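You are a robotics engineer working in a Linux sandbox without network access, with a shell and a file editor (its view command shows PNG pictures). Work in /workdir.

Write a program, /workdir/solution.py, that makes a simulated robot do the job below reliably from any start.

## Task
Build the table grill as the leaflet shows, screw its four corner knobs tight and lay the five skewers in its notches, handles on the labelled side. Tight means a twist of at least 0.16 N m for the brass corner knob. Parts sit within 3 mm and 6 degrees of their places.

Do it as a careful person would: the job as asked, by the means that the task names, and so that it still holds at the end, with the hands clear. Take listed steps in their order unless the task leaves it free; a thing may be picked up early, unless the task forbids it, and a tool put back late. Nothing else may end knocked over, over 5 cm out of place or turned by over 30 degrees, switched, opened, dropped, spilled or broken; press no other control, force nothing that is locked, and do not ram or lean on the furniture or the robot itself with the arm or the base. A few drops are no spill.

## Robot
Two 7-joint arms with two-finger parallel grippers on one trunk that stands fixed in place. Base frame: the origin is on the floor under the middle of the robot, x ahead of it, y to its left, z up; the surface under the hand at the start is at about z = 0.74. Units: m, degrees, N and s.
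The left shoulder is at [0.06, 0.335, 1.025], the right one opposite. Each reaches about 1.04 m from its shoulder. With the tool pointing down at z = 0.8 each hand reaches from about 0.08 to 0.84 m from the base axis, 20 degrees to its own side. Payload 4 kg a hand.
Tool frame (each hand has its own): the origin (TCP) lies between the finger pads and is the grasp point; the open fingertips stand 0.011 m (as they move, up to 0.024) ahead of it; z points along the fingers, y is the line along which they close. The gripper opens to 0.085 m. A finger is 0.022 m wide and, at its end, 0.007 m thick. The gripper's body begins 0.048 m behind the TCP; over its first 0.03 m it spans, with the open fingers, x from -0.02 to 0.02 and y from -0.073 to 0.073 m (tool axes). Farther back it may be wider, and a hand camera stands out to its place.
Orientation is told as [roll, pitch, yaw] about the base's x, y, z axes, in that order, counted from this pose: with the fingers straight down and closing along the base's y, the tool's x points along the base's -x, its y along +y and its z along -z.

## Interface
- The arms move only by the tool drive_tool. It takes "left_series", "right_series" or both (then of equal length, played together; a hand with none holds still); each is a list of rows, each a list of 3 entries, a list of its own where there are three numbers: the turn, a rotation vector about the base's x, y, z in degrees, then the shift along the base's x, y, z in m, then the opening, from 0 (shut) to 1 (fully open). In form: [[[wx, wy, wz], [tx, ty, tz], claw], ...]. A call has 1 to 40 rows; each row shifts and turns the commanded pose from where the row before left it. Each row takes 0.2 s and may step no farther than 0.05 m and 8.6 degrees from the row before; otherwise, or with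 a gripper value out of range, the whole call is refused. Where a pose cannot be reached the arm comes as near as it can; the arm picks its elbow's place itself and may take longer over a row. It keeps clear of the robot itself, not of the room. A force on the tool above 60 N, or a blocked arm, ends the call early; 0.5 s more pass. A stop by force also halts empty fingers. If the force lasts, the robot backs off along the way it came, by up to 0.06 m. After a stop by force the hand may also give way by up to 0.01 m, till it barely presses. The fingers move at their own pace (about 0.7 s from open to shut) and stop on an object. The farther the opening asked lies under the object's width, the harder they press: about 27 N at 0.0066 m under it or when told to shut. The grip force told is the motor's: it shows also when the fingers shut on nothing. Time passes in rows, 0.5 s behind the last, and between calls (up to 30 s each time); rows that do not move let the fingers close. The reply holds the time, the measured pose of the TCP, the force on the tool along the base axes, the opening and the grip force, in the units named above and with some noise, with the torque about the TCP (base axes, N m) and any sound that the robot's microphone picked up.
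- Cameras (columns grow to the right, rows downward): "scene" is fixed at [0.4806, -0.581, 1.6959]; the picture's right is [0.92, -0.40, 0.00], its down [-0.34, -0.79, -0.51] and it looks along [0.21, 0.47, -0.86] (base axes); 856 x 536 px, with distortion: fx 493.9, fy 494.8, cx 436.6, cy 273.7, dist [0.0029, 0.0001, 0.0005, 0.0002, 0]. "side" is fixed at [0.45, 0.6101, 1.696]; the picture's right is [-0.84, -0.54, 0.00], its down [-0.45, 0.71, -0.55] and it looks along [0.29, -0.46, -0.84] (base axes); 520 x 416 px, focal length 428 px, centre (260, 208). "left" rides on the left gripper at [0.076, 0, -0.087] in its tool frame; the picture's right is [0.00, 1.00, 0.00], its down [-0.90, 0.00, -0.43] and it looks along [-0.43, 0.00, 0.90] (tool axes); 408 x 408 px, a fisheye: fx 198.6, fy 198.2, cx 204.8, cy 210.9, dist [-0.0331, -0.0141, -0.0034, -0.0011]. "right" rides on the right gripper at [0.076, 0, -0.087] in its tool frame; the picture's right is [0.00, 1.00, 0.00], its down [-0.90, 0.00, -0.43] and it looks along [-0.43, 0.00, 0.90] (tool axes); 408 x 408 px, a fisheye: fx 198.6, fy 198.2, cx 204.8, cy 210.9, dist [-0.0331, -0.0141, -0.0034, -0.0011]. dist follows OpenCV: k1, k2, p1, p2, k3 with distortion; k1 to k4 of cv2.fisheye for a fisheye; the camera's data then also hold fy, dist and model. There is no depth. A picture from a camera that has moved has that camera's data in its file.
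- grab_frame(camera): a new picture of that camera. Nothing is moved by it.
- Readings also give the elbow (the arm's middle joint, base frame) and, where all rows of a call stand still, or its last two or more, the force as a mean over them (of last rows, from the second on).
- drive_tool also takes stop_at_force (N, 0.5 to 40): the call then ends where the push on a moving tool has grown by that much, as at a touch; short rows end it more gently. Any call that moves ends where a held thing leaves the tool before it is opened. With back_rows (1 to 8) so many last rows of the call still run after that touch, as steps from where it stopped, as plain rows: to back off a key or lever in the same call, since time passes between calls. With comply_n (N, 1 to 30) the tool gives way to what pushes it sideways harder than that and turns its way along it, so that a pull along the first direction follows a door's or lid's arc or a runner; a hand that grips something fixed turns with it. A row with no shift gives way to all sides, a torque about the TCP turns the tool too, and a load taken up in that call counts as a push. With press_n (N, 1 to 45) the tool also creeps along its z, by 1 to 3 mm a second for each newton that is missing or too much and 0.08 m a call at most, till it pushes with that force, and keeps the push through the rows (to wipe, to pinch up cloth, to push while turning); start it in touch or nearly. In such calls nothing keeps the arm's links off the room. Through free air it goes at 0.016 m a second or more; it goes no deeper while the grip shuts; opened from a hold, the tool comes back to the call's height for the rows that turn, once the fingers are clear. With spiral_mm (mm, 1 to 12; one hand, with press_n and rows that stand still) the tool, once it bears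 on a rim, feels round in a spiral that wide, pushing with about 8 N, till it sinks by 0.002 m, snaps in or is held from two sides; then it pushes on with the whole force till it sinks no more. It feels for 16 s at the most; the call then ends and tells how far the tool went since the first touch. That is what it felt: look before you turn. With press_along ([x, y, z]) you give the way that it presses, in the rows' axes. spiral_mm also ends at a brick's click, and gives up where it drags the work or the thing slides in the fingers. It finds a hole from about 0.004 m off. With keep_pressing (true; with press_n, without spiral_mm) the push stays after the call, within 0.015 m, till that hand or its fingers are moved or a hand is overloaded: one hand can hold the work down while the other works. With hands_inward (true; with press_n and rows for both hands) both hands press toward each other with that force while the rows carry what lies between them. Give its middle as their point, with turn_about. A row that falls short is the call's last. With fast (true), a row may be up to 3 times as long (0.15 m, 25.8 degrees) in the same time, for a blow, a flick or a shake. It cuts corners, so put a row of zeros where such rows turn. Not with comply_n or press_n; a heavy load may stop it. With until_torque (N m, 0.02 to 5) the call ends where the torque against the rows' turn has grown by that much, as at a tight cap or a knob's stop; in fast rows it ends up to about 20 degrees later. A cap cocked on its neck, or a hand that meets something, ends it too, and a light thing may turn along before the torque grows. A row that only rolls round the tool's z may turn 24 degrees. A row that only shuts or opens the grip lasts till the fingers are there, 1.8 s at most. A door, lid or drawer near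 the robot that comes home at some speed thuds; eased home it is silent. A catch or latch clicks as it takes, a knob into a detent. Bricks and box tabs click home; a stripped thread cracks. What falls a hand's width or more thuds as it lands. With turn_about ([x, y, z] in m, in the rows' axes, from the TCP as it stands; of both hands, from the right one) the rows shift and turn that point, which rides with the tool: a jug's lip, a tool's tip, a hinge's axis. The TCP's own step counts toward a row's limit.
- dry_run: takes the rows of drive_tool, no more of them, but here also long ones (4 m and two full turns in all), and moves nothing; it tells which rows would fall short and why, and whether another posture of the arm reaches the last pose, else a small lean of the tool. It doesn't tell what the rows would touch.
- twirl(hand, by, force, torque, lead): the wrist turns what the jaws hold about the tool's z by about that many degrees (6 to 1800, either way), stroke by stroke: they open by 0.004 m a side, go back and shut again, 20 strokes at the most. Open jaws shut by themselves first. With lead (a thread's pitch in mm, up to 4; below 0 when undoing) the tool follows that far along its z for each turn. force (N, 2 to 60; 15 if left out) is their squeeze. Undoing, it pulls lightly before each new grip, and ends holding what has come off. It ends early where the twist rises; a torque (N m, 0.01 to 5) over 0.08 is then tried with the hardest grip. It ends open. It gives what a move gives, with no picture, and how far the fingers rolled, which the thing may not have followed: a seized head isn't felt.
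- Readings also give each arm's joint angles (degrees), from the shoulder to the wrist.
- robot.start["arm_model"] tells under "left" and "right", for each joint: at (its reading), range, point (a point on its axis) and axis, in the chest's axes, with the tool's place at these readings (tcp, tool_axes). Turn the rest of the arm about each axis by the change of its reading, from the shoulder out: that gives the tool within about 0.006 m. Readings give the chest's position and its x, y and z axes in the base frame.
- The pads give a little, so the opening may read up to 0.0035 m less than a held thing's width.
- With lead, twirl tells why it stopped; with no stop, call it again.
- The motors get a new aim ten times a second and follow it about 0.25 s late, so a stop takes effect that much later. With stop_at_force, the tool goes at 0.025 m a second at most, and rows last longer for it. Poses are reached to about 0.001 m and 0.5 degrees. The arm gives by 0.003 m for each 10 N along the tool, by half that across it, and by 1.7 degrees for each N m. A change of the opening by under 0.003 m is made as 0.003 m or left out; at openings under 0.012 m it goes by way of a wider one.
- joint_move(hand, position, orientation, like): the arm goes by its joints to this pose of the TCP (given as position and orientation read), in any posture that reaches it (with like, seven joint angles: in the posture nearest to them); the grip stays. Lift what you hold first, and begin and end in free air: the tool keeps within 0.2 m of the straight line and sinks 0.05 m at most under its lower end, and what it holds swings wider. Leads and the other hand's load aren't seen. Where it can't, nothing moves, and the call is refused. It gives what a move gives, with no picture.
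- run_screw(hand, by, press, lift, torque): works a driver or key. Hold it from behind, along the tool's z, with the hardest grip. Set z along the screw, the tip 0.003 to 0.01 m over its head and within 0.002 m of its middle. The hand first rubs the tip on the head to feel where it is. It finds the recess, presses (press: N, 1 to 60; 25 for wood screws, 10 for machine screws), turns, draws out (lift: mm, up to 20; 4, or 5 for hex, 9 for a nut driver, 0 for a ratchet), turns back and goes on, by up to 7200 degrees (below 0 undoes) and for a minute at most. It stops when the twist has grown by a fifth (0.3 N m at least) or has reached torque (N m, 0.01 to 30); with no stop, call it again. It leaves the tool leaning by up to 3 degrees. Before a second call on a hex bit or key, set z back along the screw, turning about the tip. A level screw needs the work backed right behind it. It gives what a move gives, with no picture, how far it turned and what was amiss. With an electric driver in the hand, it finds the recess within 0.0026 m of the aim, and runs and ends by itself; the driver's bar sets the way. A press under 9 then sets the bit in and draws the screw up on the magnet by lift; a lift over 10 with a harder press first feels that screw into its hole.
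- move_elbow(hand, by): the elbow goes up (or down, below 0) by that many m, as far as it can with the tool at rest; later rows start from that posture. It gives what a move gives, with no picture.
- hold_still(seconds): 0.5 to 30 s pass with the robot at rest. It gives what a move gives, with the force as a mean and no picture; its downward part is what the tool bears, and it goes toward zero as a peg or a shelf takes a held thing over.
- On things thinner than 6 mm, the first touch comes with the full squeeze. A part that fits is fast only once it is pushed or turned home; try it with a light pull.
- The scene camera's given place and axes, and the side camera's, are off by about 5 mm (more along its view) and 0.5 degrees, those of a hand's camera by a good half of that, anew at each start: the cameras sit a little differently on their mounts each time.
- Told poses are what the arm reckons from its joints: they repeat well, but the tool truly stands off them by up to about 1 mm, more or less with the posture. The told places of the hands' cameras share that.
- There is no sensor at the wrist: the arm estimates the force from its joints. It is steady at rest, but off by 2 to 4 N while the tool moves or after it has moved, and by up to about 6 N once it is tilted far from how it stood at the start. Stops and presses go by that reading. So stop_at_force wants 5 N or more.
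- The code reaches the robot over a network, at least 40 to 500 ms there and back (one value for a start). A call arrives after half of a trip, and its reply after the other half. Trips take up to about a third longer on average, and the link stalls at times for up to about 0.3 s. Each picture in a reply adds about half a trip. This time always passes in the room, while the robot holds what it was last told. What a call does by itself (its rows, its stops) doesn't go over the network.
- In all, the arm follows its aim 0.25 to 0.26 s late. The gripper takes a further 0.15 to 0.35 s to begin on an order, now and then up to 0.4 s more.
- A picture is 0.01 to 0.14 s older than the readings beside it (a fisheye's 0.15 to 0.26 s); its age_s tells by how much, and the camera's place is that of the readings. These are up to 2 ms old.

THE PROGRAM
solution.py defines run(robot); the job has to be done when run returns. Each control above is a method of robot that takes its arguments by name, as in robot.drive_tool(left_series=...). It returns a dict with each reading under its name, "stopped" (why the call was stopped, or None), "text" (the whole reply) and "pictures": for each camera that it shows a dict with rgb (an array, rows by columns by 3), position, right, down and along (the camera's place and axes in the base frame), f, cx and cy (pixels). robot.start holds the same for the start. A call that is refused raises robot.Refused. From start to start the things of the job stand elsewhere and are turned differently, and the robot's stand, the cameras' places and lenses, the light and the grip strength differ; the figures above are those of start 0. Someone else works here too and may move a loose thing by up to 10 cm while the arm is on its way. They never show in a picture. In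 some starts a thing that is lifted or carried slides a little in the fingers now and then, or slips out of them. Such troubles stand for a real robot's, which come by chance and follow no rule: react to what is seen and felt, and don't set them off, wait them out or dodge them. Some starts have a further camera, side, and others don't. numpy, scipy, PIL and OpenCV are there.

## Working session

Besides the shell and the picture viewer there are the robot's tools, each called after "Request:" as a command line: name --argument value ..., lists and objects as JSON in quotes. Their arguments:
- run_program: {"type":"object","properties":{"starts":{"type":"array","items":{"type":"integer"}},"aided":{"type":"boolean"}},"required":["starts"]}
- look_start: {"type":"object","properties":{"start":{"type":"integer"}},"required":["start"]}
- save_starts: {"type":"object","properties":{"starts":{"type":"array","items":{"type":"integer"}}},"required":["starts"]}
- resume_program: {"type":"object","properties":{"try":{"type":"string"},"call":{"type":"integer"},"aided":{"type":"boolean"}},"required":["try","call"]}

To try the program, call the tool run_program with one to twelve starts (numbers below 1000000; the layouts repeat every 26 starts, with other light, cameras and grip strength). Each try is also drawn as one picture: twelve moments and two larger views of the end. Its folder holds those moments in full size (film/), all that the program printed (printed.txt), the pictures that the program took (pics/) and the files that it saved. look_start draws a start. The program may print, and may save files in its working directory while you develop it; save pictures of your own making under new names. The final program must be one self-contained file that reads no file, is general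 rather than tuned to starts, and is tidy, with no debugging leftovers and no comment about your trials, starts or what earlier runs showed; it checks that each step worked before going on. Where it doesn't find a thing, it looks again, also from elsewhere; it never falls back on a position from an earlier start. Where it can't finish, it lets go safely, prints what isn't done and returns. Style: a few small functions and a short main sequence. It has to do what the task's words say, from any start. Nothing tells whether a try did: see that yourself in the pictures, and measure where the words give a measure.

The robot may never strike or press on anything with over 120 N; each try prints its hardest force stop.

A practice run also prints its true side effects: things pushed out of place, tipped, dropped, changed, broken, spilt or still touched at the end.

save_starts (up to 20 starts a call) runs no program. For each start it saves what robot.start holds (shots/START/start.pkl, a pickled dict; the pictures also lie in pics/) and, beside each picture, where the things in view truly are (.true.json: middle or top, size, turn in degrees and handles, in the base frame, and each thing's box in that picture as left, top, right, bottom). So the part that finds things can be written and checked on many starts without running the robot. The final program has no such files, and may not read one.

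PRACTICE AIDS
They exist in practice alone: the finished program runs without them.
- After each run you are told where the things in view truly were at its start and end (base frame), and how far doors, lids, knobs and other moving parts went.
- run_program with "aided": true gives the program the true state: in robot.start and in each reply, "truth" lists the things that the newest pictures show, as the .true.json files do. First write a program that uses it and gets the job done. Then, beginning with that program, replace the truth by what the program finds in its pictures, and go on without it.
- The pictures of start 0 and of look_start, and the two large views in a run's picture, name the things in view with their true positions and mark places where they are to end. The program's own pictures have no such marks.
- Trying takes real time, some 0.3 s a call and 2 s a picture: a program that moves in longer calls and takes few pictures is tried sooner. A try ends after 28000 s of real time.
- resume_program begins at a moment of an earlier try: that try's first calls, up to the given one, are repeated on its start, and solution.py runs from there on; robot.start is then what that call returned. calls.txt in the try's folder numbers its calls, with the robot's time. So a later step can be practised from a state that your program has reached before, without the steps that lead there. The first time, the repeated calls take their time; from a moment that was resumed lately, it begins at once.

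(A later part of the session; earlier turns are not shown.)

```bash
cd /workdir && cat src/c_vision.py
```

```text
# ---------------------------------------------------------------- seeing

class View:
    """A picture of a hand's fisheye, with the layers of evidence that models are fitted to."""

    def __init__(self, picture, arm, others):
        self.rgb, self.arm = picture["rgb"], arm
        axes = np.transpose([picture["right"], picture["down"], picture["along"]])
        self.told = Pose(picture["position"], turn(rotvec(axes)))
        self.focal, self.centre = vec(picture["f"], picture["fy"]), vec(picture["cx"], picture["cy"])
        self.lens = [*picture["dist"][::-1], 1]
        self.size, self.correction, self.cache = len(self.rgb), Pose(), None
        self.open = np.zeros(self.rgb.shape[:2], np.uint8)
        cv2.circle(self.open, self.centre.astype(int).tolist(), int(0.975 * picture["f"]), 1, -1)
        own = hand_balls(round(arm.gap, 3))
        own = own[(own[:, 0] < 0.04) & (own[:, 2] > -0.11)]
        self.blank(self.open, self.told @ MOUNT.inv() @ own[:, :3], own[:, 3] * 1.3 + 0.001)
        self.blank(self.open, others[:, :3], others[:, 3] * 1.2)

    @property
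    def camera(self):
        return self.correction @ (self.told + self.arm.bias) @ self.arm.eye

    def pixels(self, q):
        """Where points that are given in the camera's frame show."""
        r = np.sqrt(q[..., 0] ** 2 + q[..., 1] ** 2) + 1e-9
        theta = np.minimum(np.arctan2(r, q[..., 2]), 1.5)
        return q[..., :2] * (theta * np.polyval(self.lens, theta * theta) / r)[..., None] * self.focal + self.centre

    def project(self, points):
        return self.pixels(self.camera.inv() @ points)

    def index(self, pixels):
        whole = np.clip(pixels + 0.5, 0, self.size - 1).astype(int)
        return whole[..., 1] * self.size + whole[..., 0]

    def sees(self, points):
        return self.open.take(self.index(self.project(points))) > 0

    def blank(self, layer, centres, radii):
        q = self.camera.inv() @ centres
        for pixel, radius, depth in zip(self.pixels(q), self.focal[0] * radii / norm(q), unit(q)[:, 2]):
            if depth > 0.1:
                cv2.circle(layer, pixel.round().astype(int).tolist(), int(radius + 1), 0, -1)

    @property
    def layers(self):
        """For each colour how well the pixels have it, then how dark they are and which way their edges run."""
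        if self.cache is None:
            rgb = cv2.GaussianBlur(self.rgb / self.arm.white, None, 0.6).astype(np.float32)
            scale = rgb.max(2) + 0.05
            features = np.dstack([(rgb[..., 0] - rgb[..., 1]) / scale, (rgb[..., 1] - rgb[..., 2]) / scale, rgb.mean(2)])
            odds = np.array([(1 + (((features - mean) / spread) ** 2).sum(2) / 8) ** -5 for mean, spread in COLOURS.values()])
            slopes = cv2.Sobel(np.log(rgb + 0.1), -1, 1, 0) + 1j * cv2.Sobel(np.log(rgb + 0.1), -1, 0, 1)
            edge = (slopes ** 2).mean(2) / ((np.abs(slopes) ** 2).mean(2) + 0.08)
            odds /= odds.sum(0)
            stack = [*(1.7 * odds - 0.7), 1.7 * (odds[LAYER["wood"]] + odds[LAYER["handle"]]) - 0.7]
            stack += [0.7 - 1.7 * odds[LAYER["red"]], np.clip(2 - 4 * features[..., 2], -1, 1)]
            stack += [cv2.GaussianBlur(-part, None, 1.0) for part in (edge.real, edge.imag)] + [self.open]
            self.cache = (np.array(stack) * self.open * 127).astype(np.int8)
        return self.cache

    def unexplained(self, colour, things):
        """The layers, blank where these things may show that colour."""
        free = self.open.copy()
        for thing in things:
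            if colour in (thing.kind.colour, *thing.kind.mimics):
                self.blank(free, thing.pose @ thing.kind.cover[:, :3], thing.kind.cover[:, 3])
        return self.layers * free.view(np.int8)

    def patches(self, patches, poses, layers):
        """For each pose and patch: how large it shows, how well it has its colour, and whether it is in the picture."""
        poses = self.camera.inv() @ poses
        q = poses @ (patches[:, :3] * MM)
        at = self.index(self.pixels(q))
        facing = np.maximum(-dot(unit(q), patches[:, 3:6] @ np.swapaxes(poses.R, -1, -2)), 0)
        return facing / 127, layers.take(at + patches[:, 6].astype(int) * self.size ** 2), layers[LAYER["open"]].take(at)

    def agreement(self, kind, poses, layers):
        """For each pose, how many square millimetres of the picture speak for it, and the most that could."""
        facing, coloured, shown = self.patches(kind.patches, poses, layers)
        score, full, poses = dot(facing, coloured), dot(facing, shown), self.camera.inv() @ poses
        if kind.line_width:
            pixels = self.pixels(poses @ kind.line_points)
            way = unit(self.pixels(poses @ (kind.line_points + 1e-4 * kind.line_steps)) - pixels)
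            at, length = self.index(pixels), kind.line_width * norm(kind.line_steps)
            runs = (layers[LAYER["along"]].take(at) * (way[..., 0] ** 2 - way[..., 1] ** 2)
                    + layers[LAYER["askew"]].take(at) * 2 * way[..., 0] * way[..., 1])
            score, full = score + runs @ length / 127, full + 0.6 * layers[LAYER["open"]].take(at) @ length / 127
        return score, full


class Edges:
    """A model's edge points in one view: how a twist moves them across themselves, and the picture's slope there."""
    steps = np.arange(-10, 10.01, 0.25)

    def __init__(self, view, kind, pose, solids):
        points, a, b = np.moveaxis(kind.edges, 1, 0)
        eye = pose.inv() @ view.camera.p
        keep = view.sees(pose @ points)
        if kind.outline_only:
            keep &= dot(eye - points, a) * dot(eye - points, b) < 0
        keep[keep] = ~kind.edge_solids.hide(points[keep], eye)
        keep[keep] = ~solids.hide(pose @ points[keep], view.camera.p)
        points, way = points[keep], np.cross(a, b)[keep]
        pixels = view.project(pose @ points)
        along = unit(view.project(pose @ (points + 1e-4 * way)) - pixels)
        across = along[:, ::-1] * (1, -1)
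        lines = pixels[:, None] + self.steps[:, None] * across[:, None]
        image = (view.rgb / view.arm.white) @ kind.channel
        profile = sum(map_coordinates(image, (lines + k * along[:, None]).T[::-1], order=1).T for k in (-1, 0, 1)) / 3
        self.slope = np.pad(np.abs(profile[:, 6:] - profile[:, :-6]), ((0, 0), (3, 3)))
        per_mm = np.stack([dot(view.project(pose @ (points + 1e-5 * e)) - pixels, across) * 100 for e in np.eye(3)], 1)
        self.moves = np.hstack([per_mm, np.cross(points, per_mm) * np.radians(1) / MM])
        self.sway = -twists_about(pose.inv() @ view.camera).T

    def fit(self, twists):
        """How much slope lies under the edges after each of these twists."""
        every = np.arange(0, len(self.slope), 1 + len(self.slope) // 300)
        at = np.clip((twists @ self.moves[every].T - self.steps[0]) * 4 + 0.5, 0, len(self.steps) - 1).astype(int)
        return np.sqrt(np.minimum(self.slope[every], 0.3))[np.arange(len(every)), at].sum(-1)

    def pull(self, twist, wobble):
        """Normal equations for the twist onto the nearest edges, weakened by what the arm's reckoning may be off by."""
        before, peak, after = self.slope[:, :-2], self.slope[:, 1:-1], self.slope[:, 2:]
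        miss = self.steps[1:-1] - (self.moves @ twist)[:, None]
        merit = (peak > after) * (peak >= before) * np.sqrt(peak) * np.exp(-miss ** 2 / 2)
        best = np.arange(len(merit)), merit.argmax(1)
        offset = self.steps[best[1] + 1] + (0.125 * (before - after) / (before + after - 2 * peak - 1e-9))[best].clip(-0.2, 0.2)
        weight = np.minimum(peak[best] / 0.12, 1) ** 2 * np.maximum(1 - (miss[best] / 1.6) ** 2, 0) ** 2
        H, b, A = self.moves.T * weight @ self.moves, self.moves.T @ (weight * offset), self.sway * wobble
        soften = np.linalg.inv(np.eye(6) + H @ A @ A.T)
        return soften @ H, soften @ b, weight.sum(), len(weight)


WOBBLE = vec(0.4, 0.4, 0.4, 0.08, 0.08, 0.08)


def consensus(edges, scatter):
    """The twist that puts most edge points on edges, by a search that narrows down on its best trials."""
    random = np.random.default_rng(0)
    best, whiten = np.zeros((1, 6)), np.linalg.inv(scatter)
    for _ in range(8):
        trials = np.vstack([best, best[random.integers(len(best), size=400)] + random.normal(size=(400, len(scatter))) @ scatter])
        merit = sum(e.fit(trials) for e in edges) * (1 - 0.002 * norm(trials @ whiten) ** 2)
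        best = trials[np.argsort(-merit)[:12]]
        scatter = (best - best.mean(0)) * 0.2
    return best[0]


def fit_edges(kind, pose, views, solids, spread, wobble=WOBBLE, about=Pose()):
    """The pose near the given one at which the edges match, and the share of the edges that were found."""
    start, scatter = pose, spread[:, None] * twists_about(about)
    stiffness = np.linalg.inv(scatter.T @ scatter)
    for scale in (1, 0.3):
        edges = [Edges(view, kind, pose, solids) for view in views]
        twist = consensus(edges, scatter * scale)
        for _ in range(4):
            H, b, found, count = map(sum, zip(*[e.pull(twist, wobble) for e in edges]))
            twist = np.linalg.solve(H + stiffness, b + stiffness @ pose.twist_to(start))
        pose = pose.nudged(twist)
    return pose, found / max(count, 30)


def calibrate(arm, pose, views, solids):
    """Finds how an arm's camera sits on its mount, and gives the pan's pose as that arm reckons it."""
    stiffness = np.diag(vec(9, 9, 0.5, 0.05, 0.05, 3, 3, 3, 3, 0.3, 0.3, 0.3) ** -2)
    for scale in (4, 1.5, 0.5):
        prior = stiffness @ np.concatenate([pose.twist_to(levelled(pose)), arm.eye.twist_to(Pose())])
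        edges = [Edges(view, PAN, pose, solids) for view in views]
        links = [np.hstack([np.eye(6), e.sway]) for e in edges]
        twists = [consensus([e], scale * np.diag((1, 1, 1, 0.1, 0.1, 0.25))) for e in edges]
        for _ in range(4):
            pulls = [e.pull(twist, WOBBLE) for e, twist in zip(edges, twists)]
            H, b = sum(A.T @ p[0] @ A for A, p in zip(links, pulls)), sum(A.T @ p[1] for A, p in zip(links, pulls))
            change = np.linalg.solve(H + stiffness, b + prior)
            twists = [A @ change for A in links]
        pose, arm.eye = pose.nudged(change[:6]), arm.eye.nudged(change[6:])
    return pose


def levelled(pose):
    return Pose((*pose.p[:2], TABLE), turn(Z, np.degrees(np.arctan2(pose.x[1], pose.x[0]))))


def table_colour(views):
    points = grid(np.arange(0.55, 1, 0.02), np.arange(-0.5, 0.5, 0.02), [TABLE])
    rgb = np.vstack([v.rgb.reshape(-1, 3)[v.index(v.project(points[v.sees(points)]))] for v in views]) + 1.0
    tint = np.log(rgb / rgb.mean(1, keepdims=True))
    return np.median(rgb[norm(tint - np.median(tint, axis=0)) < 0.06], axis=0)


class Evidence:
    """Some views in which one kind of thing is looked for, leaving out what other things account for."""

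    def __init__(self, kind, views, others):
        self.kind, self.views, self.solids = kind, views, solids_of(others)
        self.layers = {view: view.unexplained(kind.colour, others) for view in views}
        self.rivals = solids_of([thing for thing in others if thing.kind is kind])

    def focus(self, point, count=5):
        points = point + np.vstack([np.eye(2, 3), -np.eye(2, 3)]) * self.kind.spot_size * MM / 2
        hidden = {v: (~v.sees(points) | self.solids.hide(points, v.camera.p)).mean() for v in self.layers}
        self.views = sorted(hidden, key=lambda v: norm(v.camera.p - point) + hidden[v] / 2)[:count]
        return self

    def agreement(self, poses):
        score, full = map(sum, zip(*[view.agreement(self.kind, poses, self.layers[view]) for view in self.views]))
        height = (poses @ self.kind.corners)[..., 2].min(-1) - TABLE
        unlikely = 30 * np.maximum(-height, 0) + 8 * np.clip(height, 0, 0.003) + np.clip(height, 0, 0.08)
        return score - self.kind.loose * unlikely * full, full

    def share(self, pose):
        """How much of what could speak for a pose does so; nothing where another of the kind has that place."""
        if self.rivals.distances(pose @ self.kind.spot).min() < 0:
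            return 0.0
        score, full = self.agreement(pose)
        return score / (full + 0.1 * len(self.views) * self.kind.mean_size)

    def best_twin(self, pose):
        """Of the poses that have one outline, the one that bears the marks in their places and rests on something."""
        kind, merits = self.kind, []
        for twin in pose @ kind.twins:
            points, solids = twin @ (kind.marks[:, :3] * MM), Solids.join([self.solids, kind.edge_solids.at(twin)])
            merit = 0
            for view in self.views:
                facing, coloured, _ = view.patches(kind.marks, twin, view.layers)
                merit += (facing * coloured) @ ~solids.hide(points, view.camera.p) / norm(kind.marks[:, 3:6]).sum()
            gap = self.solids.distances(points).min()
            hovers = np.clip(gap, 0.003, 0.013) * (kind is END_WALL and abs(twin.z[2]) < 0.95)
            merits.append(merit + 100 * min(gap + 0.004, 0) - 40 * hovers + 0.1 * twin.z[2])
        return pose @ kind.twins[np.argmax(merits)]

    def sharpened(self, pose):
        if self.kind.edge_boxes and self.kind is not PAN:
            pose = fit_edges(self.kind, pose, self.views, self.solids, 0.5 * self.kind.spread, about=Pose(self.kind.spot))[0]
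        return self.best_twin(pose) if len(self.kind.marks) else pose

    def blobs(self, places, count):
        """The free points of a level grid, at the kind's heights, where most views show its colour."""
        kind, step = self.kind, norm(places[0, 1] - places[0, 0])
        points = np.array([places + Z * height * MM for height in kind.heights])
        votes = voters = 0
        for view, layers in self.layers.items():
            at, weight = view.index(view.project(points)), (0.35 / norm(points - view.camera.p)) ** 3
            votes, voters = votes + weight * layers[LAYER[kind.colour]].take(at), voters + weight * layers[LAYER["open"]].take(at)
        share = np.array([cv2.GaussianBlur(level, None, kind.spot_size * MM / step / 3) for level in votes / (voters + 127)])
        found = []
        while len(found) < count and share.max() > -0.3:
            point = points.reshape(-1, 3)[share.argmax()]
            share[norm((points - point)[..., :2]) < 0.012 + kind.spot_size * MM / 2] = -1
            if self.solids.distances(point).min(initial=0) > -0.01:
                found.append(point)
        return found

    def climb(self, starts, spread=None, rounds=16, about=None):
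        """A random search from the best of some starts, by twists along the axes of a frame on the thing."""
        random, about = np.random.default_rng(0), Pose(self.kind.spot) if about is None else about
        poses, scores = starts, self.agreement(starts)[0]
        for i in range(rounds):
            best = poses[np.argsort(-scores)[:max(1, 8 - i)]] @ about
            twists = random.normal(size=(len(best), 160 // len(best), 6)) * 0.85 ** i
            twists *= (random.random(twists.shape) < 0.6) * (np.arange(twists.shape[1]) > 0)[:, None]
            trials = best[:, None].nudged(twists * (self.kind.spread if spread is None else spread)) @ about.inv()
            scores = self.agreement(trials)[0]
            poses, scores = trials[np.arange(len(best)), scores.argmax(1)], scores.max(1)
        return poses[0]

    def search(self, blob):
        """The best pose of the kind around a blob."""
        kind = self.kind
        self.focus(blob)
        turns = Pose(R=[turn(Z, yaw) @ turn(X, tilt) for yaw in kind.yaws for tilt in kind.tilts])
        shifts = [0 * X] if kind.spot_size < 30 else grid((-0.02, 0, 0.02), (-0.02, 0, 0.02), [0])
        return self.climb(Pose.join([turns @ Pose(-kind.spot) + blob + shift for shift in shifts]))


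class Thing:
    def __init__(self, kind, pose):
        self.kind, self.pose = kind, pose
        self.seat = None     # the place in the grill that it has taken
        self.failures = 0

    @property
    def middle(self):
        return self.pose @ self.kind.spot

    @property
    def solids(self):
        return self.kind.solids.at(self.pose)


def solids_of(things):
    return Solids.join([Solids(Pose([-Z]), np.zeros((1, 3)))] + [thing.solids for thing in things])


def level_grid(frame, xs, ys, step=0.005):
    xs, ys = np.arange(*xs, step), np.arange(*ys, step)
    return (frame @ grid(xs, ys, [0])).reshape(len(xs), len(ys), 3)


def discover(kind, views, known, places, count, guesses=()):
    """Up to so many new things of a kind, the clearest first; guesses are poses that are tried before all others."""
    evidence, found, tried = Evidence(kind, views, known), [], []
    trials = [evidence.focus(pose @ kind.spot).climb(pose[None], 0.2 * kind.spread, 8) for pose in guesses]
    while len(found) < count:
        shares = [evidence.focus(pose @ kind.spot).share(pose) for pose in trials]
        if max(shares, default=0) < kind.sure_share:
            blobs = [b for b in evidence.blobs(places, count - len(found) + 2) if all(norm(b - old) > 0.01 for old in tried)]
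            tried, trials = tried + blobs, trials + [evidence.search(blob) for blob in blobs]
            shares = [evidence.focus(pose @ kind.spot).share(pose) for pose in trials]
        note(2, kind.name, np.sort(shares)[::-1][:6])  #dev
        if max(shares, default=0) < kind.least_share:
            break
        best = trials.pop(np.argmax(shares))
        found.append(Thing(kind, evidence.focus(best @ kind.spot).sharpened(best)))
        evidence = Evidence(kind, views, known + found)
    return found
```

```bash
cd /workdir && cat src/d_arms.py src/e_shop.py
```

```text
# ---------------------------------------------------------------- the arms

UPPER_ARM, FOREARM, WRIST = 0.4208, 0.3143, 0.3094
REACH = 0.728
CLEAR_HEIGHT = TABLE + 0.18


def hand_down(p, facing, lean=0.0, toward=0.0):
    """The fingers down but for a lean toward one compass direction, with the camera on the side of another."""
    return Pose(p, turn(turn(Z, toward) @ -Y, lean) @ turn(Z, facing) @ turn(X, 180))


class Arm:
    def __init__(self, robot, state, name):
        self.robot, self.state, self.name = robot, state, name
        self.side = 1 if name == "left" else -1
        self.shoulder = state["chest position"] + vec(0.06, 0.335 * self.side, 0)
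        self.home = hand_down((0.42, 0.45 * self.side, 1.05), 0)
        self.opening = min(self.gap, OPEN)
        self.eye, self.bias, self.white = Pose(), 0 * X, None
        self.load, self.grasp = None, None

    def read(self, key):
        return self.state[f"{self.name}_{key}"]

    @property
    def pose(self):
        R = Rotation.from_euler("xyz", self.read("orientation"), degrees=True).as_matrix()
        return Pose(self.read("position") + self.bias, R @ turn(Y, 180))

    @property
    def gap(self):
        return float(self.read("finger_gap"))

    @property
    def balls(self):
        """The hand with what it holds, in the tool frame."""
        balls = hand_balls(round(self.gap, 3))
        if self.load is None:
            return balls
        kind, hold = self.load.kind, self.grasp.hold
        return np.vstack([balls, np.c_[hold.inv() @ kind.hull[:, :3], kind.hull[:, 3]]])

    @property
    def body(self):
        """Balls that fill the hand and the arm where they are now."""
        balls, pose, elbow = hand_balls(round(self.gap, 3)), self.pose, self.read("elbow")
        links = np.vstack([np.linspace(pose.back(WRIST).p, elbow, 7), np.linspace(elbow, self.shoulder, 8)])
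        return np.vstack([np.c_[pose @ balls[:, :3], balls[:, 3]], np.c_[links, np.full(15, 0.065)]])

    def posture(self, poses):
        """For tool poses, with the elbow up and a little out: the reach to the wrist, and in degrees
        the wrist's bend, the forearm's roll and the hand's whole twist against the elbow's hinge."""
        way = poses.back(WRIST).p - self.shoulder
        reach, way = norm(way), unit(way)
        hinge, length = unit(np.cross(Z + 0.2 * self.side * Y, way)), np.clip(reach, 0.2, 0.734)[..., None]
        ahead = (UPPER_ARM ** 2 - FOREARM ** 2 + length ** 2) / (2 * length)
        forearm = unit((length - ahead) * way - np.sqrt(UPPER_ARM ** 2 - ahead ** 2) * np.cross(way, hinge))
        roll = np.degrees(np.arctan2(dot(hinge, poses.z), dot(np.cross(hinge, forearm), poses.z)))
        hinge = hinge - (forearm + poses.z) * (dot(hinge, poses.z) / (1 + dot(forearm, poses.z)))[..., None]
        return reach, angle(forearm, poses.z), roll, np.degrees(np.arctan2(-dot(hinge, poses.x), -dot(hinge, poses.y)))

    def strain(self, poses):
        """How awkward tool poses are for this arm; endless where it can't take them."""
        reach, bend, roll, twist = self.posture(poses)
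        wrist, spin = poses.back(WRIST).p, np.abs(twist) + 0.6 * np.abs(roll)
        able = (reach < REACH) & (reach > 0.3) & (bend < 106) & (bend > 20) & (spin < 155)
        able &= (wrist[..., 0] > 0.25) & (wrist[..., 1] * self.side > -0.2) & (wrist[..., 2] > TABLE + 0.1)
        cost = 2 * np.exp((reach - REACH) / 0.012) + np.exp((bend - 106) / 8) + np.exp((30 - bend) / 8)
        return np.where(able, cost + 1.5 * np.exp((spin - 155) / 15), np.inf)

    def eased(self, pose):
        """A pose drawn in toward the shoulder as far as it takes to make it an easy one."""
        pulls = np.linspace(0, 0.2, 21)
        poses = pose + pulls[:, None] * unit((self.shoulder - pose.back(WRIST).p) * (1, 1, 0))
        return poses[(self.strain(poses) + 30 * pulls).argmin()]

    def between(self, start, end, t, twist):
        """Poses on the way from one with that twist: the wrist goes straight, and the hand turns the way it is free to."""
        tilt = unit(np.cross(start.z, end.z)) * angle(start.z, end.z)
        roll = rotvec((turn(tilt) @ start.R).T @ end.R)[2]
        roll += 360 * np.round((self.posture(end)[3] - twist - roll) / 360)
        R = turn(tilt, t) @ start.R @ turn(Z, t * roll)
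        return Pose(start.back(WRIST).p + t[:, None] * (end.back(WRIST).p - start.back(WRIST).p), R).back(-WRIST)

    def path(self, targets, step=0.048, spin=8.4):
        joints = self.read("joint angles")
        chain, twist, t = [self.pose[None]], self.side * (joints[4] + joints[6]), np.linspace(0, 1, 81)
        for target in targets:
            poses = self.between(chain[-1][-1], target, t, twist)
            steps, reach = poses[:-1].twist_to(poses[1:]), self.posture(poses)[0]
            elbow = np.sqrt(np.maximum(UPPER_ARM + FOREARM - reach, 0)) / 0.06
            need = np.max([norm(steps[:, :3]) * MM / step, norm(steps[:, 3:]) / spin, np.abs(np.diff(elbow))], axis=0)
            gone = np.cumsum(np.r_[0, need + 1e-6])
            ticks = np.interp(np.linspace(0, gone[-1], int(gone[-1]) + 2), gone, t)
            chain.append(self.between(chain[-1][-1], target, ticks[1:], twist))
            twist = self.posture(target)[3]
        return Pose.join(chain)

    def rows(self, path, rest=0):
        claw = min(self.opening / OPEN, 1.0)
        steps = [[rotvec(b.R @ a.R.T).tolist(), (b.p - a.p).tolist(), claw] for a, b in zip(path[:-1], path[1:])]
        return steps + [[[0, 0, 0], [0, 0, 0], claw]] * rest

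    def call(self, control, **arguments):
        try:
            reply = getattr(self.robot, control)(**arguments)
        except self.robot.Refused as refusal:
            raise Trouble(f"{control} was refused: {refusal}")
        self.state.update(reply)
        return reply

    def drive(self, rows, **options):
        """Tells whether a touch or a twist, if one was asked for, ended the rows early."""
        for i in range(0, len(rows), 40):
            reply = self.call("drive_tool", **{f"{self.name}_series": rows[i:i + 40]}, **options)
            stopped = reply["stopped"]
            if self.load is not None and self.opening == 0 and ("left the tool" in str(stopped) or self.gap < 0.4 * self.grasp.width):
                self.load.pose = self.pose @ self.grasp.hold.inv()
                raise Slip(f"the {self.load.kind.name} is not in the hand")
            if "out of reach" in reply["text"] or (stopped and not options):
                note(0, 'stuck', self.name, stopped, self.read('position'), self.read('orientation'), self.read('joint angles'), self.read('force'), reply['text'][:500].replace('\n', ' '))  #dev
                raise Stuck(f"the {self.name} arm stopped short: {stopped or 'out of reach'}")
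            if stopped:
                return True
        return False

    def move(self, *targets, step=0.048, spin=8.4, rest=0, **options):
        return self.drive(self.rows(self.path(targets, step, spin), rest), **options)

    def settle(self, target):
        """Comes to rest at a pose close by, taking out what the arm falls short of it."""
        for _ in range(3):
            self.move(target, step=0.01, spin=3, rest=1)
            if norm(self.pose.twist_to(target) * (1, 1, 1, 2, 2, 2)) < 0.4:
                return

    def open_to(self, opening):
        self.opening = opening
        self.drive(self.rows(self.pose[None], 1))

    def raised(self, pose, height=CLEAR_HEIGHT):
        balls = self.balls
        return self.eased(pose + Z * max(height - ((pose @ balls[:, :3])[:, 2] - balls[:, 3]).min(), 0))

    def route(self, target, solids):
        """The first way to a pose that keeps clear of these solids and of the joints' ends, else the clearest."""
        start, ways = self.pose, []
        direct = self.path([target], 0.02, 2)
        middle = direct[len(direct) // 2]
        hub = self.raised(Pose((min(middle.p[0], 0.55), *middle.p[1:]), turn(np.cross(middle.z, -Z), 50) @ middle.R), CLEAR_HEIGHT + 0.05)
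        up, down = self.raised(start), self.raised(target)
        out, into = self.eased(start.back(0.05)), self.eased(target.back(0.05))
        for vias in ([], [up], [down], [up, down], [up, hub, down], [out, self.raised(out), self.raised(into), into]):
            poses = self.path(vias + [target], 0.02, 8)
            gaps, gone = solids.clearance(poses, self.balls), np.cumsum(norm(np.diff(poses.p, axis=0, prepend=poses.p[:1])))
            wanted = np.minimum(np.minimum(gaps[0] + 0.15 * gone, gaps[-1] + 0.15 * (gone[-1] - gone)), 0.03)
            slack = (gaps - wanted).min() - 0.02 * (self.posture(poses)[1].max() > 112)
            ways.append((slack - 0.001 * len(ways), gaps[1:].min() - min(gaps[0], 0), vias))
            if slack > -0.003:
                break
        slack, least, vias = max(ways, key=lambda way: way[0])
        note(2, 'travel', self.name, len(ways), len(vias), '%.3f %.3f' % (slack, least))  #dev
        if least < -0.003:
            raise Trouble(f"no clear way for the {self.name} arm")
        return vias + [target]

    def travel(self, target, solids):
        try:
            self.move(*self.route(target, solids), rest=1)
        except Stuck:
            self.unwind()
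            self.move(*self.route(target, solids), step=0.03, spin=6, rest=1)
        self.lift_elbow()

    def unwind(self):
        """Goes by the joints to an easy posture, high above where the hand is."""
        facing = np.degrees(np.arctan2(self.pose.x[1], self.pose.x[0])).clip(-60, 60)
        goal = self.raised(hand_down(self.pose.p, facing), CLEAR_HEIGHT + 0.1)
        orientation = Rotation.from_matrix(goal.R @ turn(Y, 180)).as_euler("xyz", degrees=True)
        self.call("joint_move", hand=self.name, position=goal.p.tolist(), orientation=orientation.tolist(), like=[0, 40, 0, 75, 0, 65, 0])

    def lift_elbow(self):
        way = unit(self.pose.back(WRIST).p - self.shoulder)
        if angle(np.cross(way, self.read("elbow") - self.shoulder), np.cross(way, Z + 0.2 * self.side * Y)) > 50:
            note(1, 'elbow', self.name, self.read("elbow"))  #dev
            self.call("move_elbow", hand=self.name, by=0.25)


# ---------------------------------------------------------------- keeping track of the table

def all_vantages():
    """Tool poses from which the camera sees the origin, the directions it then looks in, and what each costs."""
    rows = grid((0.18, 0.23, 0.29), range(0, 360, 30), (35, 52, 70), range(0, 360, 30), range(4))
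    distance, bearing, dip, spin, aim = rows.T
    sight = turn(Z, bearing) @ turn(Y, 90 + dip)
    offsets = turn([(-14, 0, 0), (-14, 28, 0), (-14, -28, 0), (-35, 0, 0)])[aim.astype(int)]
    tools = Pose(-distance[:, None] * sight[..., 2], sight @ turn(Z, spin) @ offsets) @ MOUNT.inv()
    return tools, sight[..., 2], 8 * distance + 0.25 * (aim > 0) + (angle(tools.z, -Z) / 65) ** 4


VANTAGES, SIGHTS, VANTAGE_COSTS = all_vantages()
# Camera places and facings for the left hand; the right one mirrors them.
SURVEYS = (((0.56, 0.52, 30), (0.80, 0.46, 10), (0.78, 0.20, -15), (0.54, 0.16, -30), (0.52, 0.36, -100)),
           ((0.50, 0.62, -40), (0.72, 0.60, -90), (0.82, 0.32, 70), (0.68, 0.30, 120), (0.62, 0.02, 60), (0.50, 0.22, 20)))
PAN_VIEWS = ((-120, 35, -40), (-70, 40, -20), (-20, 50, -20), (30, 35, -10), (80, 40, -20))


class Shop:
    """The robot and what it knows of the things on the table."""

    def __init__(self, robot):
        state = dict(robot.start)
        self.arms = [Arm(robot, state, name) for name in ("left", "right")]
        self.things, self.pan, self.pan_home, self.bench = [], None, None, None
        self.random = np.random.default_rng(1)

    def other(self, arm):
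        return self.arms[arm is self.arms[0]]

    def besides(self, *things):
        return [thing for thing in self.things if thing not in things]

    @property
    def grill(self):
        return [thing for thing in self.things if thing is self.pan or thing.seat is not None]

    def clutter(self, *things):
        """What stands on the table, but for these things."""
        return Solids.join([solids_of(self.besides(self.bench, *things)), self.bench.solids[1:]])

    def obstacles(self, arm):
        return Solids.join([solids_of(self.besides(arm.load)), Solids.of_balls(self.other(arm).body + (0, 0, 0, 0.02))])

    def go(self, arm, target):
        arm.travel(target, self.obstacles(arm))

    def park(self, arm):
        if norm(arm.pose.p - arm.home.p) > 0.02:
            self.go(arm, arm.home)

    def look(self, arm):
        picture = arm.call("grab_frame", camera=arm.name)["pictures"][arm.name]
        keep_picture(self, arm, picture)  #dev
        return View(picture, arm, self.other(arm).body)

    def look_from(self, arm, tool):
        self.go(arm, arm.eased(tool))
        return self.look(arm)

    def vantage(self, arm, points, taste, subject=None):
        """The best free pose for the camera to see these points from; taste is a cost for each line of sight."""
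        tools, now = VANTAGES + points.mean(0), arm.pose
        cost = VANTAGE_COSTS + arm.strain(tools) + taste + norm(tools.p - now.p) + angle(tools.z, now.z) / 150
        cost += np.abs(arm.posture(tools)[3] - arm.posture(now)[3]) / 200 + 0.2 * self.random.random(len(cost))
        obstacles, best = self.obstacles(arm), (np.inf, None)
        screens = Solids.join([solids_of(self.besides(subject)), Solids.of_balls(self.other(arm).body)])
        for i in np.argsort(cost)[:600]:
            if cost[i] >= best[0]:
                break
            if obstacles.gaps(tools[i], arm.balls).min(initial=1) > 0.03:
                best = min(best, (cost[i] + 4 * screens.hide(points, (tools[i] @ MOUNT).p).mean(), i))
        if best[1] is None:
            raise Trouble(f"no place for the {arm.name} camera")
        return tools[best[1]]

    def views_of(self, arm, points, count=2, subject=None):
        """Pictures of some points from directions that differ well."""
        views = []
        for _ in range(count):
            taste = sum(3 * np.exp(-(angle(SIGHTS, points.mean(0) - view.camera.p) / 45) ** 2) for view in views)
            views.append(self.look_from(arm, self.vantage(arm, points, taste, subject)))
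        return views

    def survey(self, stations):
        views = []
        for arm in self.arms:
            self.park(self.other(arm))
            arm.opening = 0
            for x, y, facing in stations:
                tool = hand_down(0 * X, arm.side * facing, 25, arm.side * np.clip(facing, -40, 40))
                views.append(self.look_from(arm, tool + (vec(x, arm.side * y, 1.06) - (tool @ MOUNT).p)))
            if arm.white is None:
                arm.white = table_colour([view for view in views if view.arm is arm])
        return views

    def pan_views(self, arm):
        self.park(self.other(arm))
        views = []
        for facing, lean, toward in PAN_VIEWS:
            tool = hand_down(0 * X, arm.side * facing, lean, arm.side * toward)
            tool += self.pan.pose.p + 0.05 * Z - tool @ MOUNT @ vec(0, -0.035, 0.248)
            views.append(self.look_from(arm, tool + Z * max(TABLE + 0.175 - tool.p[2], 0)))
        return views

    def get_bearings(self):
        """Finds the pan, the cameras' seats on their mounts, the fixed things and the parts."""
        views = []
        for stations in SURVEYS:
            views += self.survey(stations)
            self.things = discover(PAN, views, [], level_grid(Pose(TABLE * Z), (0.45, 1), (-0.4, 0.4)), 1)
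            if self.things:
                break
        else:
            raise Trouble("the pan is not to be seen")
        self.pan, poses = self.things[0], {}
        for arm in self.arms[::-1]:
            views += self.pan_views(arm)
            poses[arm] = calibrate(arm, self.pan.pose, [view for view in views if view.arm is arm], solids_of([]))
        self.pan.pose = levelled(Pose(*(np.mean([getattr(p, part) for p in poses.values()], axis=0) for part in "pR")))
        for arm, pose in poses.items():
            arm.bias = self.pan.pose.p - pose.p
        self.pan_home = self.pan.pose
        self.find_furniture(views)
        self.find_parts(views)
        if any(self.missing(kind) for kind in PARTS):
            self.find_parts(views + self.survey(SURVEYS[1]))

    def find_furniture(self, views):
        starts = Pose(self.pan.pose.p + grid(np.arange(-0.12, 0.13, 0.012), np.arange(-0.12, 0.13, 0.012), [0]))
        self.bench = Thing(BENCH, Evidence(BENCH, views, self.things).climb(starts))
        places = self.bench.pose @ grid(np.arange(0.13, 0.3, 0.015), np.arange(-0.2, 0.21, 0.015), [0])
        starts = Pose.join([Pose(places, turn(Z, yaw)) @ LEAFLET.upright for yaw in (-8, 0, 8)])
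        leaflet = Evidence(LEAFLET, views, self.things).focus(places.mean(0) + 0.1 * Z, 8).climb(starts)
        self.things += [self.bench, Thing(LEAFLET, leaflet)]

    def missing(self, kind):
        return len(kind.seats) - sum(thing.kind is kind for thing in self.things)

    def find_parts(self, views, places=None):
        for kind in PARTS:
            if self.missing(kind):
                homes = [self.bench.pose @ home for home in kind.homes if places is None]
                area = level_grid(self.bench.pose, (-0.24, 0.4), (-0.61, 0.61)) if places is None else places
                found = discover(kind, views, self.things, area, self.missing(kind), homes)
                self.things += found
                for thing in found: judge(self, thing, 'found')  #dev

    def search_around(self, point):
        """Looks for missing parts near a point, and then all over the table."""
        arm = self.arms[int(point[1] < 0)]
        self.park(self.other(arm))
        arm.opening, centre = 0, vec(*point[:2], TABLE)
        views = self.views_of(arm, centre + grid((-0.04, 0.04), (-0.04, 0.04), [0.05]), 3)
        self.find_parts(views, level_grid(Pose(centre), (-0.15, 0.15), (-0.15, 0.15), 0.004))
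        for stations in SURVEYS:
            if any(self.missing(kind) for kind in PARTS):
                views += self.survey(stations)
                self.find_parts(views)

    def refine(self, thing, views, scale=0.5):
        """Fits a thing to fresh views; if it is not there any more, it is looked for and the step begins anew."""
        evidence = Evidence(thing.kind, views, self.besides(thing)).focus(thing.middle)
        pose = evidence.climb(thing.pose[None], scale * thing.kind.spread)
        shares = [Evidence(thing.kind, views[-1:], self.besides(thing)).share(pose), evidence.share(pose)]
        if min(shares[0] + 0.2, shares[1]) < thing.kind.least_share:
            note(0, 'gone', thing.kind.name, np.array(shares))  #dev
            raise Gone(thing)
        thing.pose = evidence.sharpened(pose)
        judge(self, thing, 'refined %.2f %.2f' % tuple(shares))  #dev

    def inspect(self, arm, thing):
        self.park(self.other(arm))
        return self.views_of(arm, thing.pose @ thing.kind.landmarks, 2, thing)

    def place_pan(self, pose):
        step = pose @ self.pan.pose.inv()
        for thing in self.grill:
            thing.pose = step @ thing.pose

    def register(self, views):
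        """Follows the pan, and sets each view right by where it shows the pan."""
        others = solids_of(self.besides(self.pan))
        pose, share = fit_edges(PAN, self.pan.pose, views, others, vec(1.5, 1.5, 0.1, 0.02, 0.02, 0.6))
        self.place_pan(levelled(pose))
        for view in views:
            seen, _ = fit_edges(PAN, self.pan.pose, [view], others, vec(0.4, 0.4, 0.4, 0.05, 0.05, 0.1), 0 * WOBBLE)
            view.correction = self.pan.pose @ seen.inv()
        judge(self, self.pan, 'pan %.2f' % share, 2)  #dev

    def see_load(self, arm, views, scale=1.0):
        """Finds how the part sits in the fingers."""
        thing, hold = arm.load, arm.grasp.hold
        pose, kind = arm.pose @ hold.inv(), arm.load.kind
        if kind is not GRATE:
            evidence = Evidence(kind, views, [t for t in self.besides(thing) if t.kind.colour == kind.colour])
            pose = evidence.climb(pose[None], scale * kind.slide, about=hold)
        if kind.edge_boxes:
            pose = fit_edges(kind, pose, views, solids_of(self.besides(thing)), scale * kind.slide + 0.3, 0.2 * WOBBLE, hold)[0]
        thing.pose, arm.grasp = pose, arm.grasp._replace(hold=pose.inv() @ arm.pose)
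        note(1, 'slid', hold.twist_to(arm.grasp.hold), '%.2f' % Evidence(kind, views, []).share(pose))  #dev
        judge(self, thing, 'held')  #dev
```

```bash
cd /workdir && cat src/f_plan.py
```

```text
# ---------------------------------------------------------------- planning

Plan = collections.namedtuple("Plan", "cost thing arm grasp start end final")


def efforts(shop, arm, thing, pose, picking, allowed=True, lift=0.03):
    """For each grasp, the least effort of taking a thing from a pose or bringing it there, and the like pose that has it."""
    kind, solids = thing.kind, solids_of(shop.besides(thing))
    poses = pose @ kind.same
    tools = poses[:, None] @ (kind.picks if picking else kind.holds)
    cost = np.where(allowed, np.maximum(arm.strain(tools), arm.strain(tools + lift * Z)), np.inf)
    for i, g in np.argwhere(np.isfinite(cost)):
        grasp = kind.grasps[g]
        gaps = solids.gaps(tools[i, g], hand_balls(grasp.opening if picking else grasp.width + RELEASE))
        cost[i, g] += 4 * np.exp(-gaps / 0.003).sum() + grasp.cost / 2 if gaps.min(initial=1) > 0 else np.inf
    return cost.min(0), poses[cost.argmin(0)]


def fewest(costs, count=12):
    return np.isfinite(costs) & (costs <= np.sort(costs)[:count].max())


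def cheapest(thing, arm, taking, bringing, final):
    total = taking[0] + bringing[0]
    g = total.argmin()
    return Plan(total[g], thing, arm, thing.kind.grasps[g], taking[1][g], bringing[1][g], final)


def free_rests(shop, thing, count):
    """Poses in which a thing could be put down on the table, well clear of the others and mostly near the middle."""
    kind, solids, found = thing.kind, shop.clutter(thing), []
    for _ in range(40 * count):
        place = vec(shop.random.uniform(-0.22, 0.15), np.clip(shop.random.normal(0, 0.25), -0.52, 0.52), 0)
        pose = Pose(place, turn(Z, shop.random.uniform(0, 360))) @ kind.rests[shop.random.integers(len(kind.rests))]
        if (pose @ kind.corners)[:, 0].min() > -0.215 and solids.gaps(shop.bench.pose @ pose, kind.hull).min(initial=1) > 0.015:
            found.append(shop.bench.pose @ pose)
            if len(found) == count:
                break
    return found


def plan_move(shop, things, goal):
    """The easiest move of one of these things to a goal, or else to a place from which it can be taken there."""
    kind = things[0].kind
    bring = {arm: efforts(shop, arm, things[0], goal, False, lift=kind.hover) for arm in shop.arms}
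    take = {(thing, arm): efforts(shop, arm, thing, thing.pose, True) for thing in things for arm in shop.arms}
    plans = [cheapest(thing, arm, taking, bring[arm], True) for (thing, arm), taking in take.items()]
    best = min(plans, key=lambda plan: plan.cost + plan.thing.failures)
    if best.cost > 7:
        thing = min(take, key=lambda key: take[key][0].min() + key[0].failures)[0]
        for rest in free_rests(shop, thing, 160 // len(kind.same)):
            onward = min((efforts(shop, arm, thing, rest, True, fewest(bring[arm][0]))[0] + bring[arm][0]).min() for arm in shop.arms)
            for arm in shop.arms if onward + 2 < best.cost else ():
                plan = cheapest(thing, arm, take[thing, arm], efforts(shop, arm, thing, rest, False, fewest(take[thing, arm][0])), False)
                best = min(best, plan._replace(cost=plan.cost + onward + 2), key=lambda plan: plan.cost)
    if not np.isfinite(best.cost):
        raise Trouble(f"no way to move the {kind.name}")
    note(0, 'plan', kind.name, best.arm.name, '%.1f' % best.cost, best.final, (best.thing.middle * 1000).round(), 'lean %.0f slant %.0f' % (angle(best.grasp.hold.z, -Z), angle(best.grasp.pick.z, best.grasp.hold.z)))  #dev
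    return best


def plan_slide(shop, kind, seat):
    """Where to slide the pan so that a seat comes within reach; None if it is within reach, or if no slide helps."""
    start, clutter, part = shop.pan.pose, shop.clutter(*shop.grill), Thing(kind, seat)

    def effort(twist):
        if clutter.clearance(start.nudged(twist * np.c_[[0.5, 1]]), PAN.hull).min() < min(clutter.clearance([start], PAN.hull)[0], 0.004):
            return np.inf
        shop.place_pan(start.nudged(twist))
        least = min(efforts(shop, arm, part, shop.pan.pose @ seat, False, lift=kind.hover)[0].min() for arm in shop.arms)
        shop.place_pan(start)
        return least + norm(twist[:3]) / 40 + abs(twist[5]) / 12

    if effort(np.zeros(6)) < 5:
        return None
    costs = {tuple(twist): effort(twist) for twist in grid((0, -15, -30, -60, -90), [0], [0], [0], [0], range(-20, 21, 5))}
    best = min(costs, key=costs.get)
    note(0, 'slide', best, costs[best])  #dev
    return start.nudged(vec(*best)) if any(best) and np.isfinite(costs[best]) else None
```

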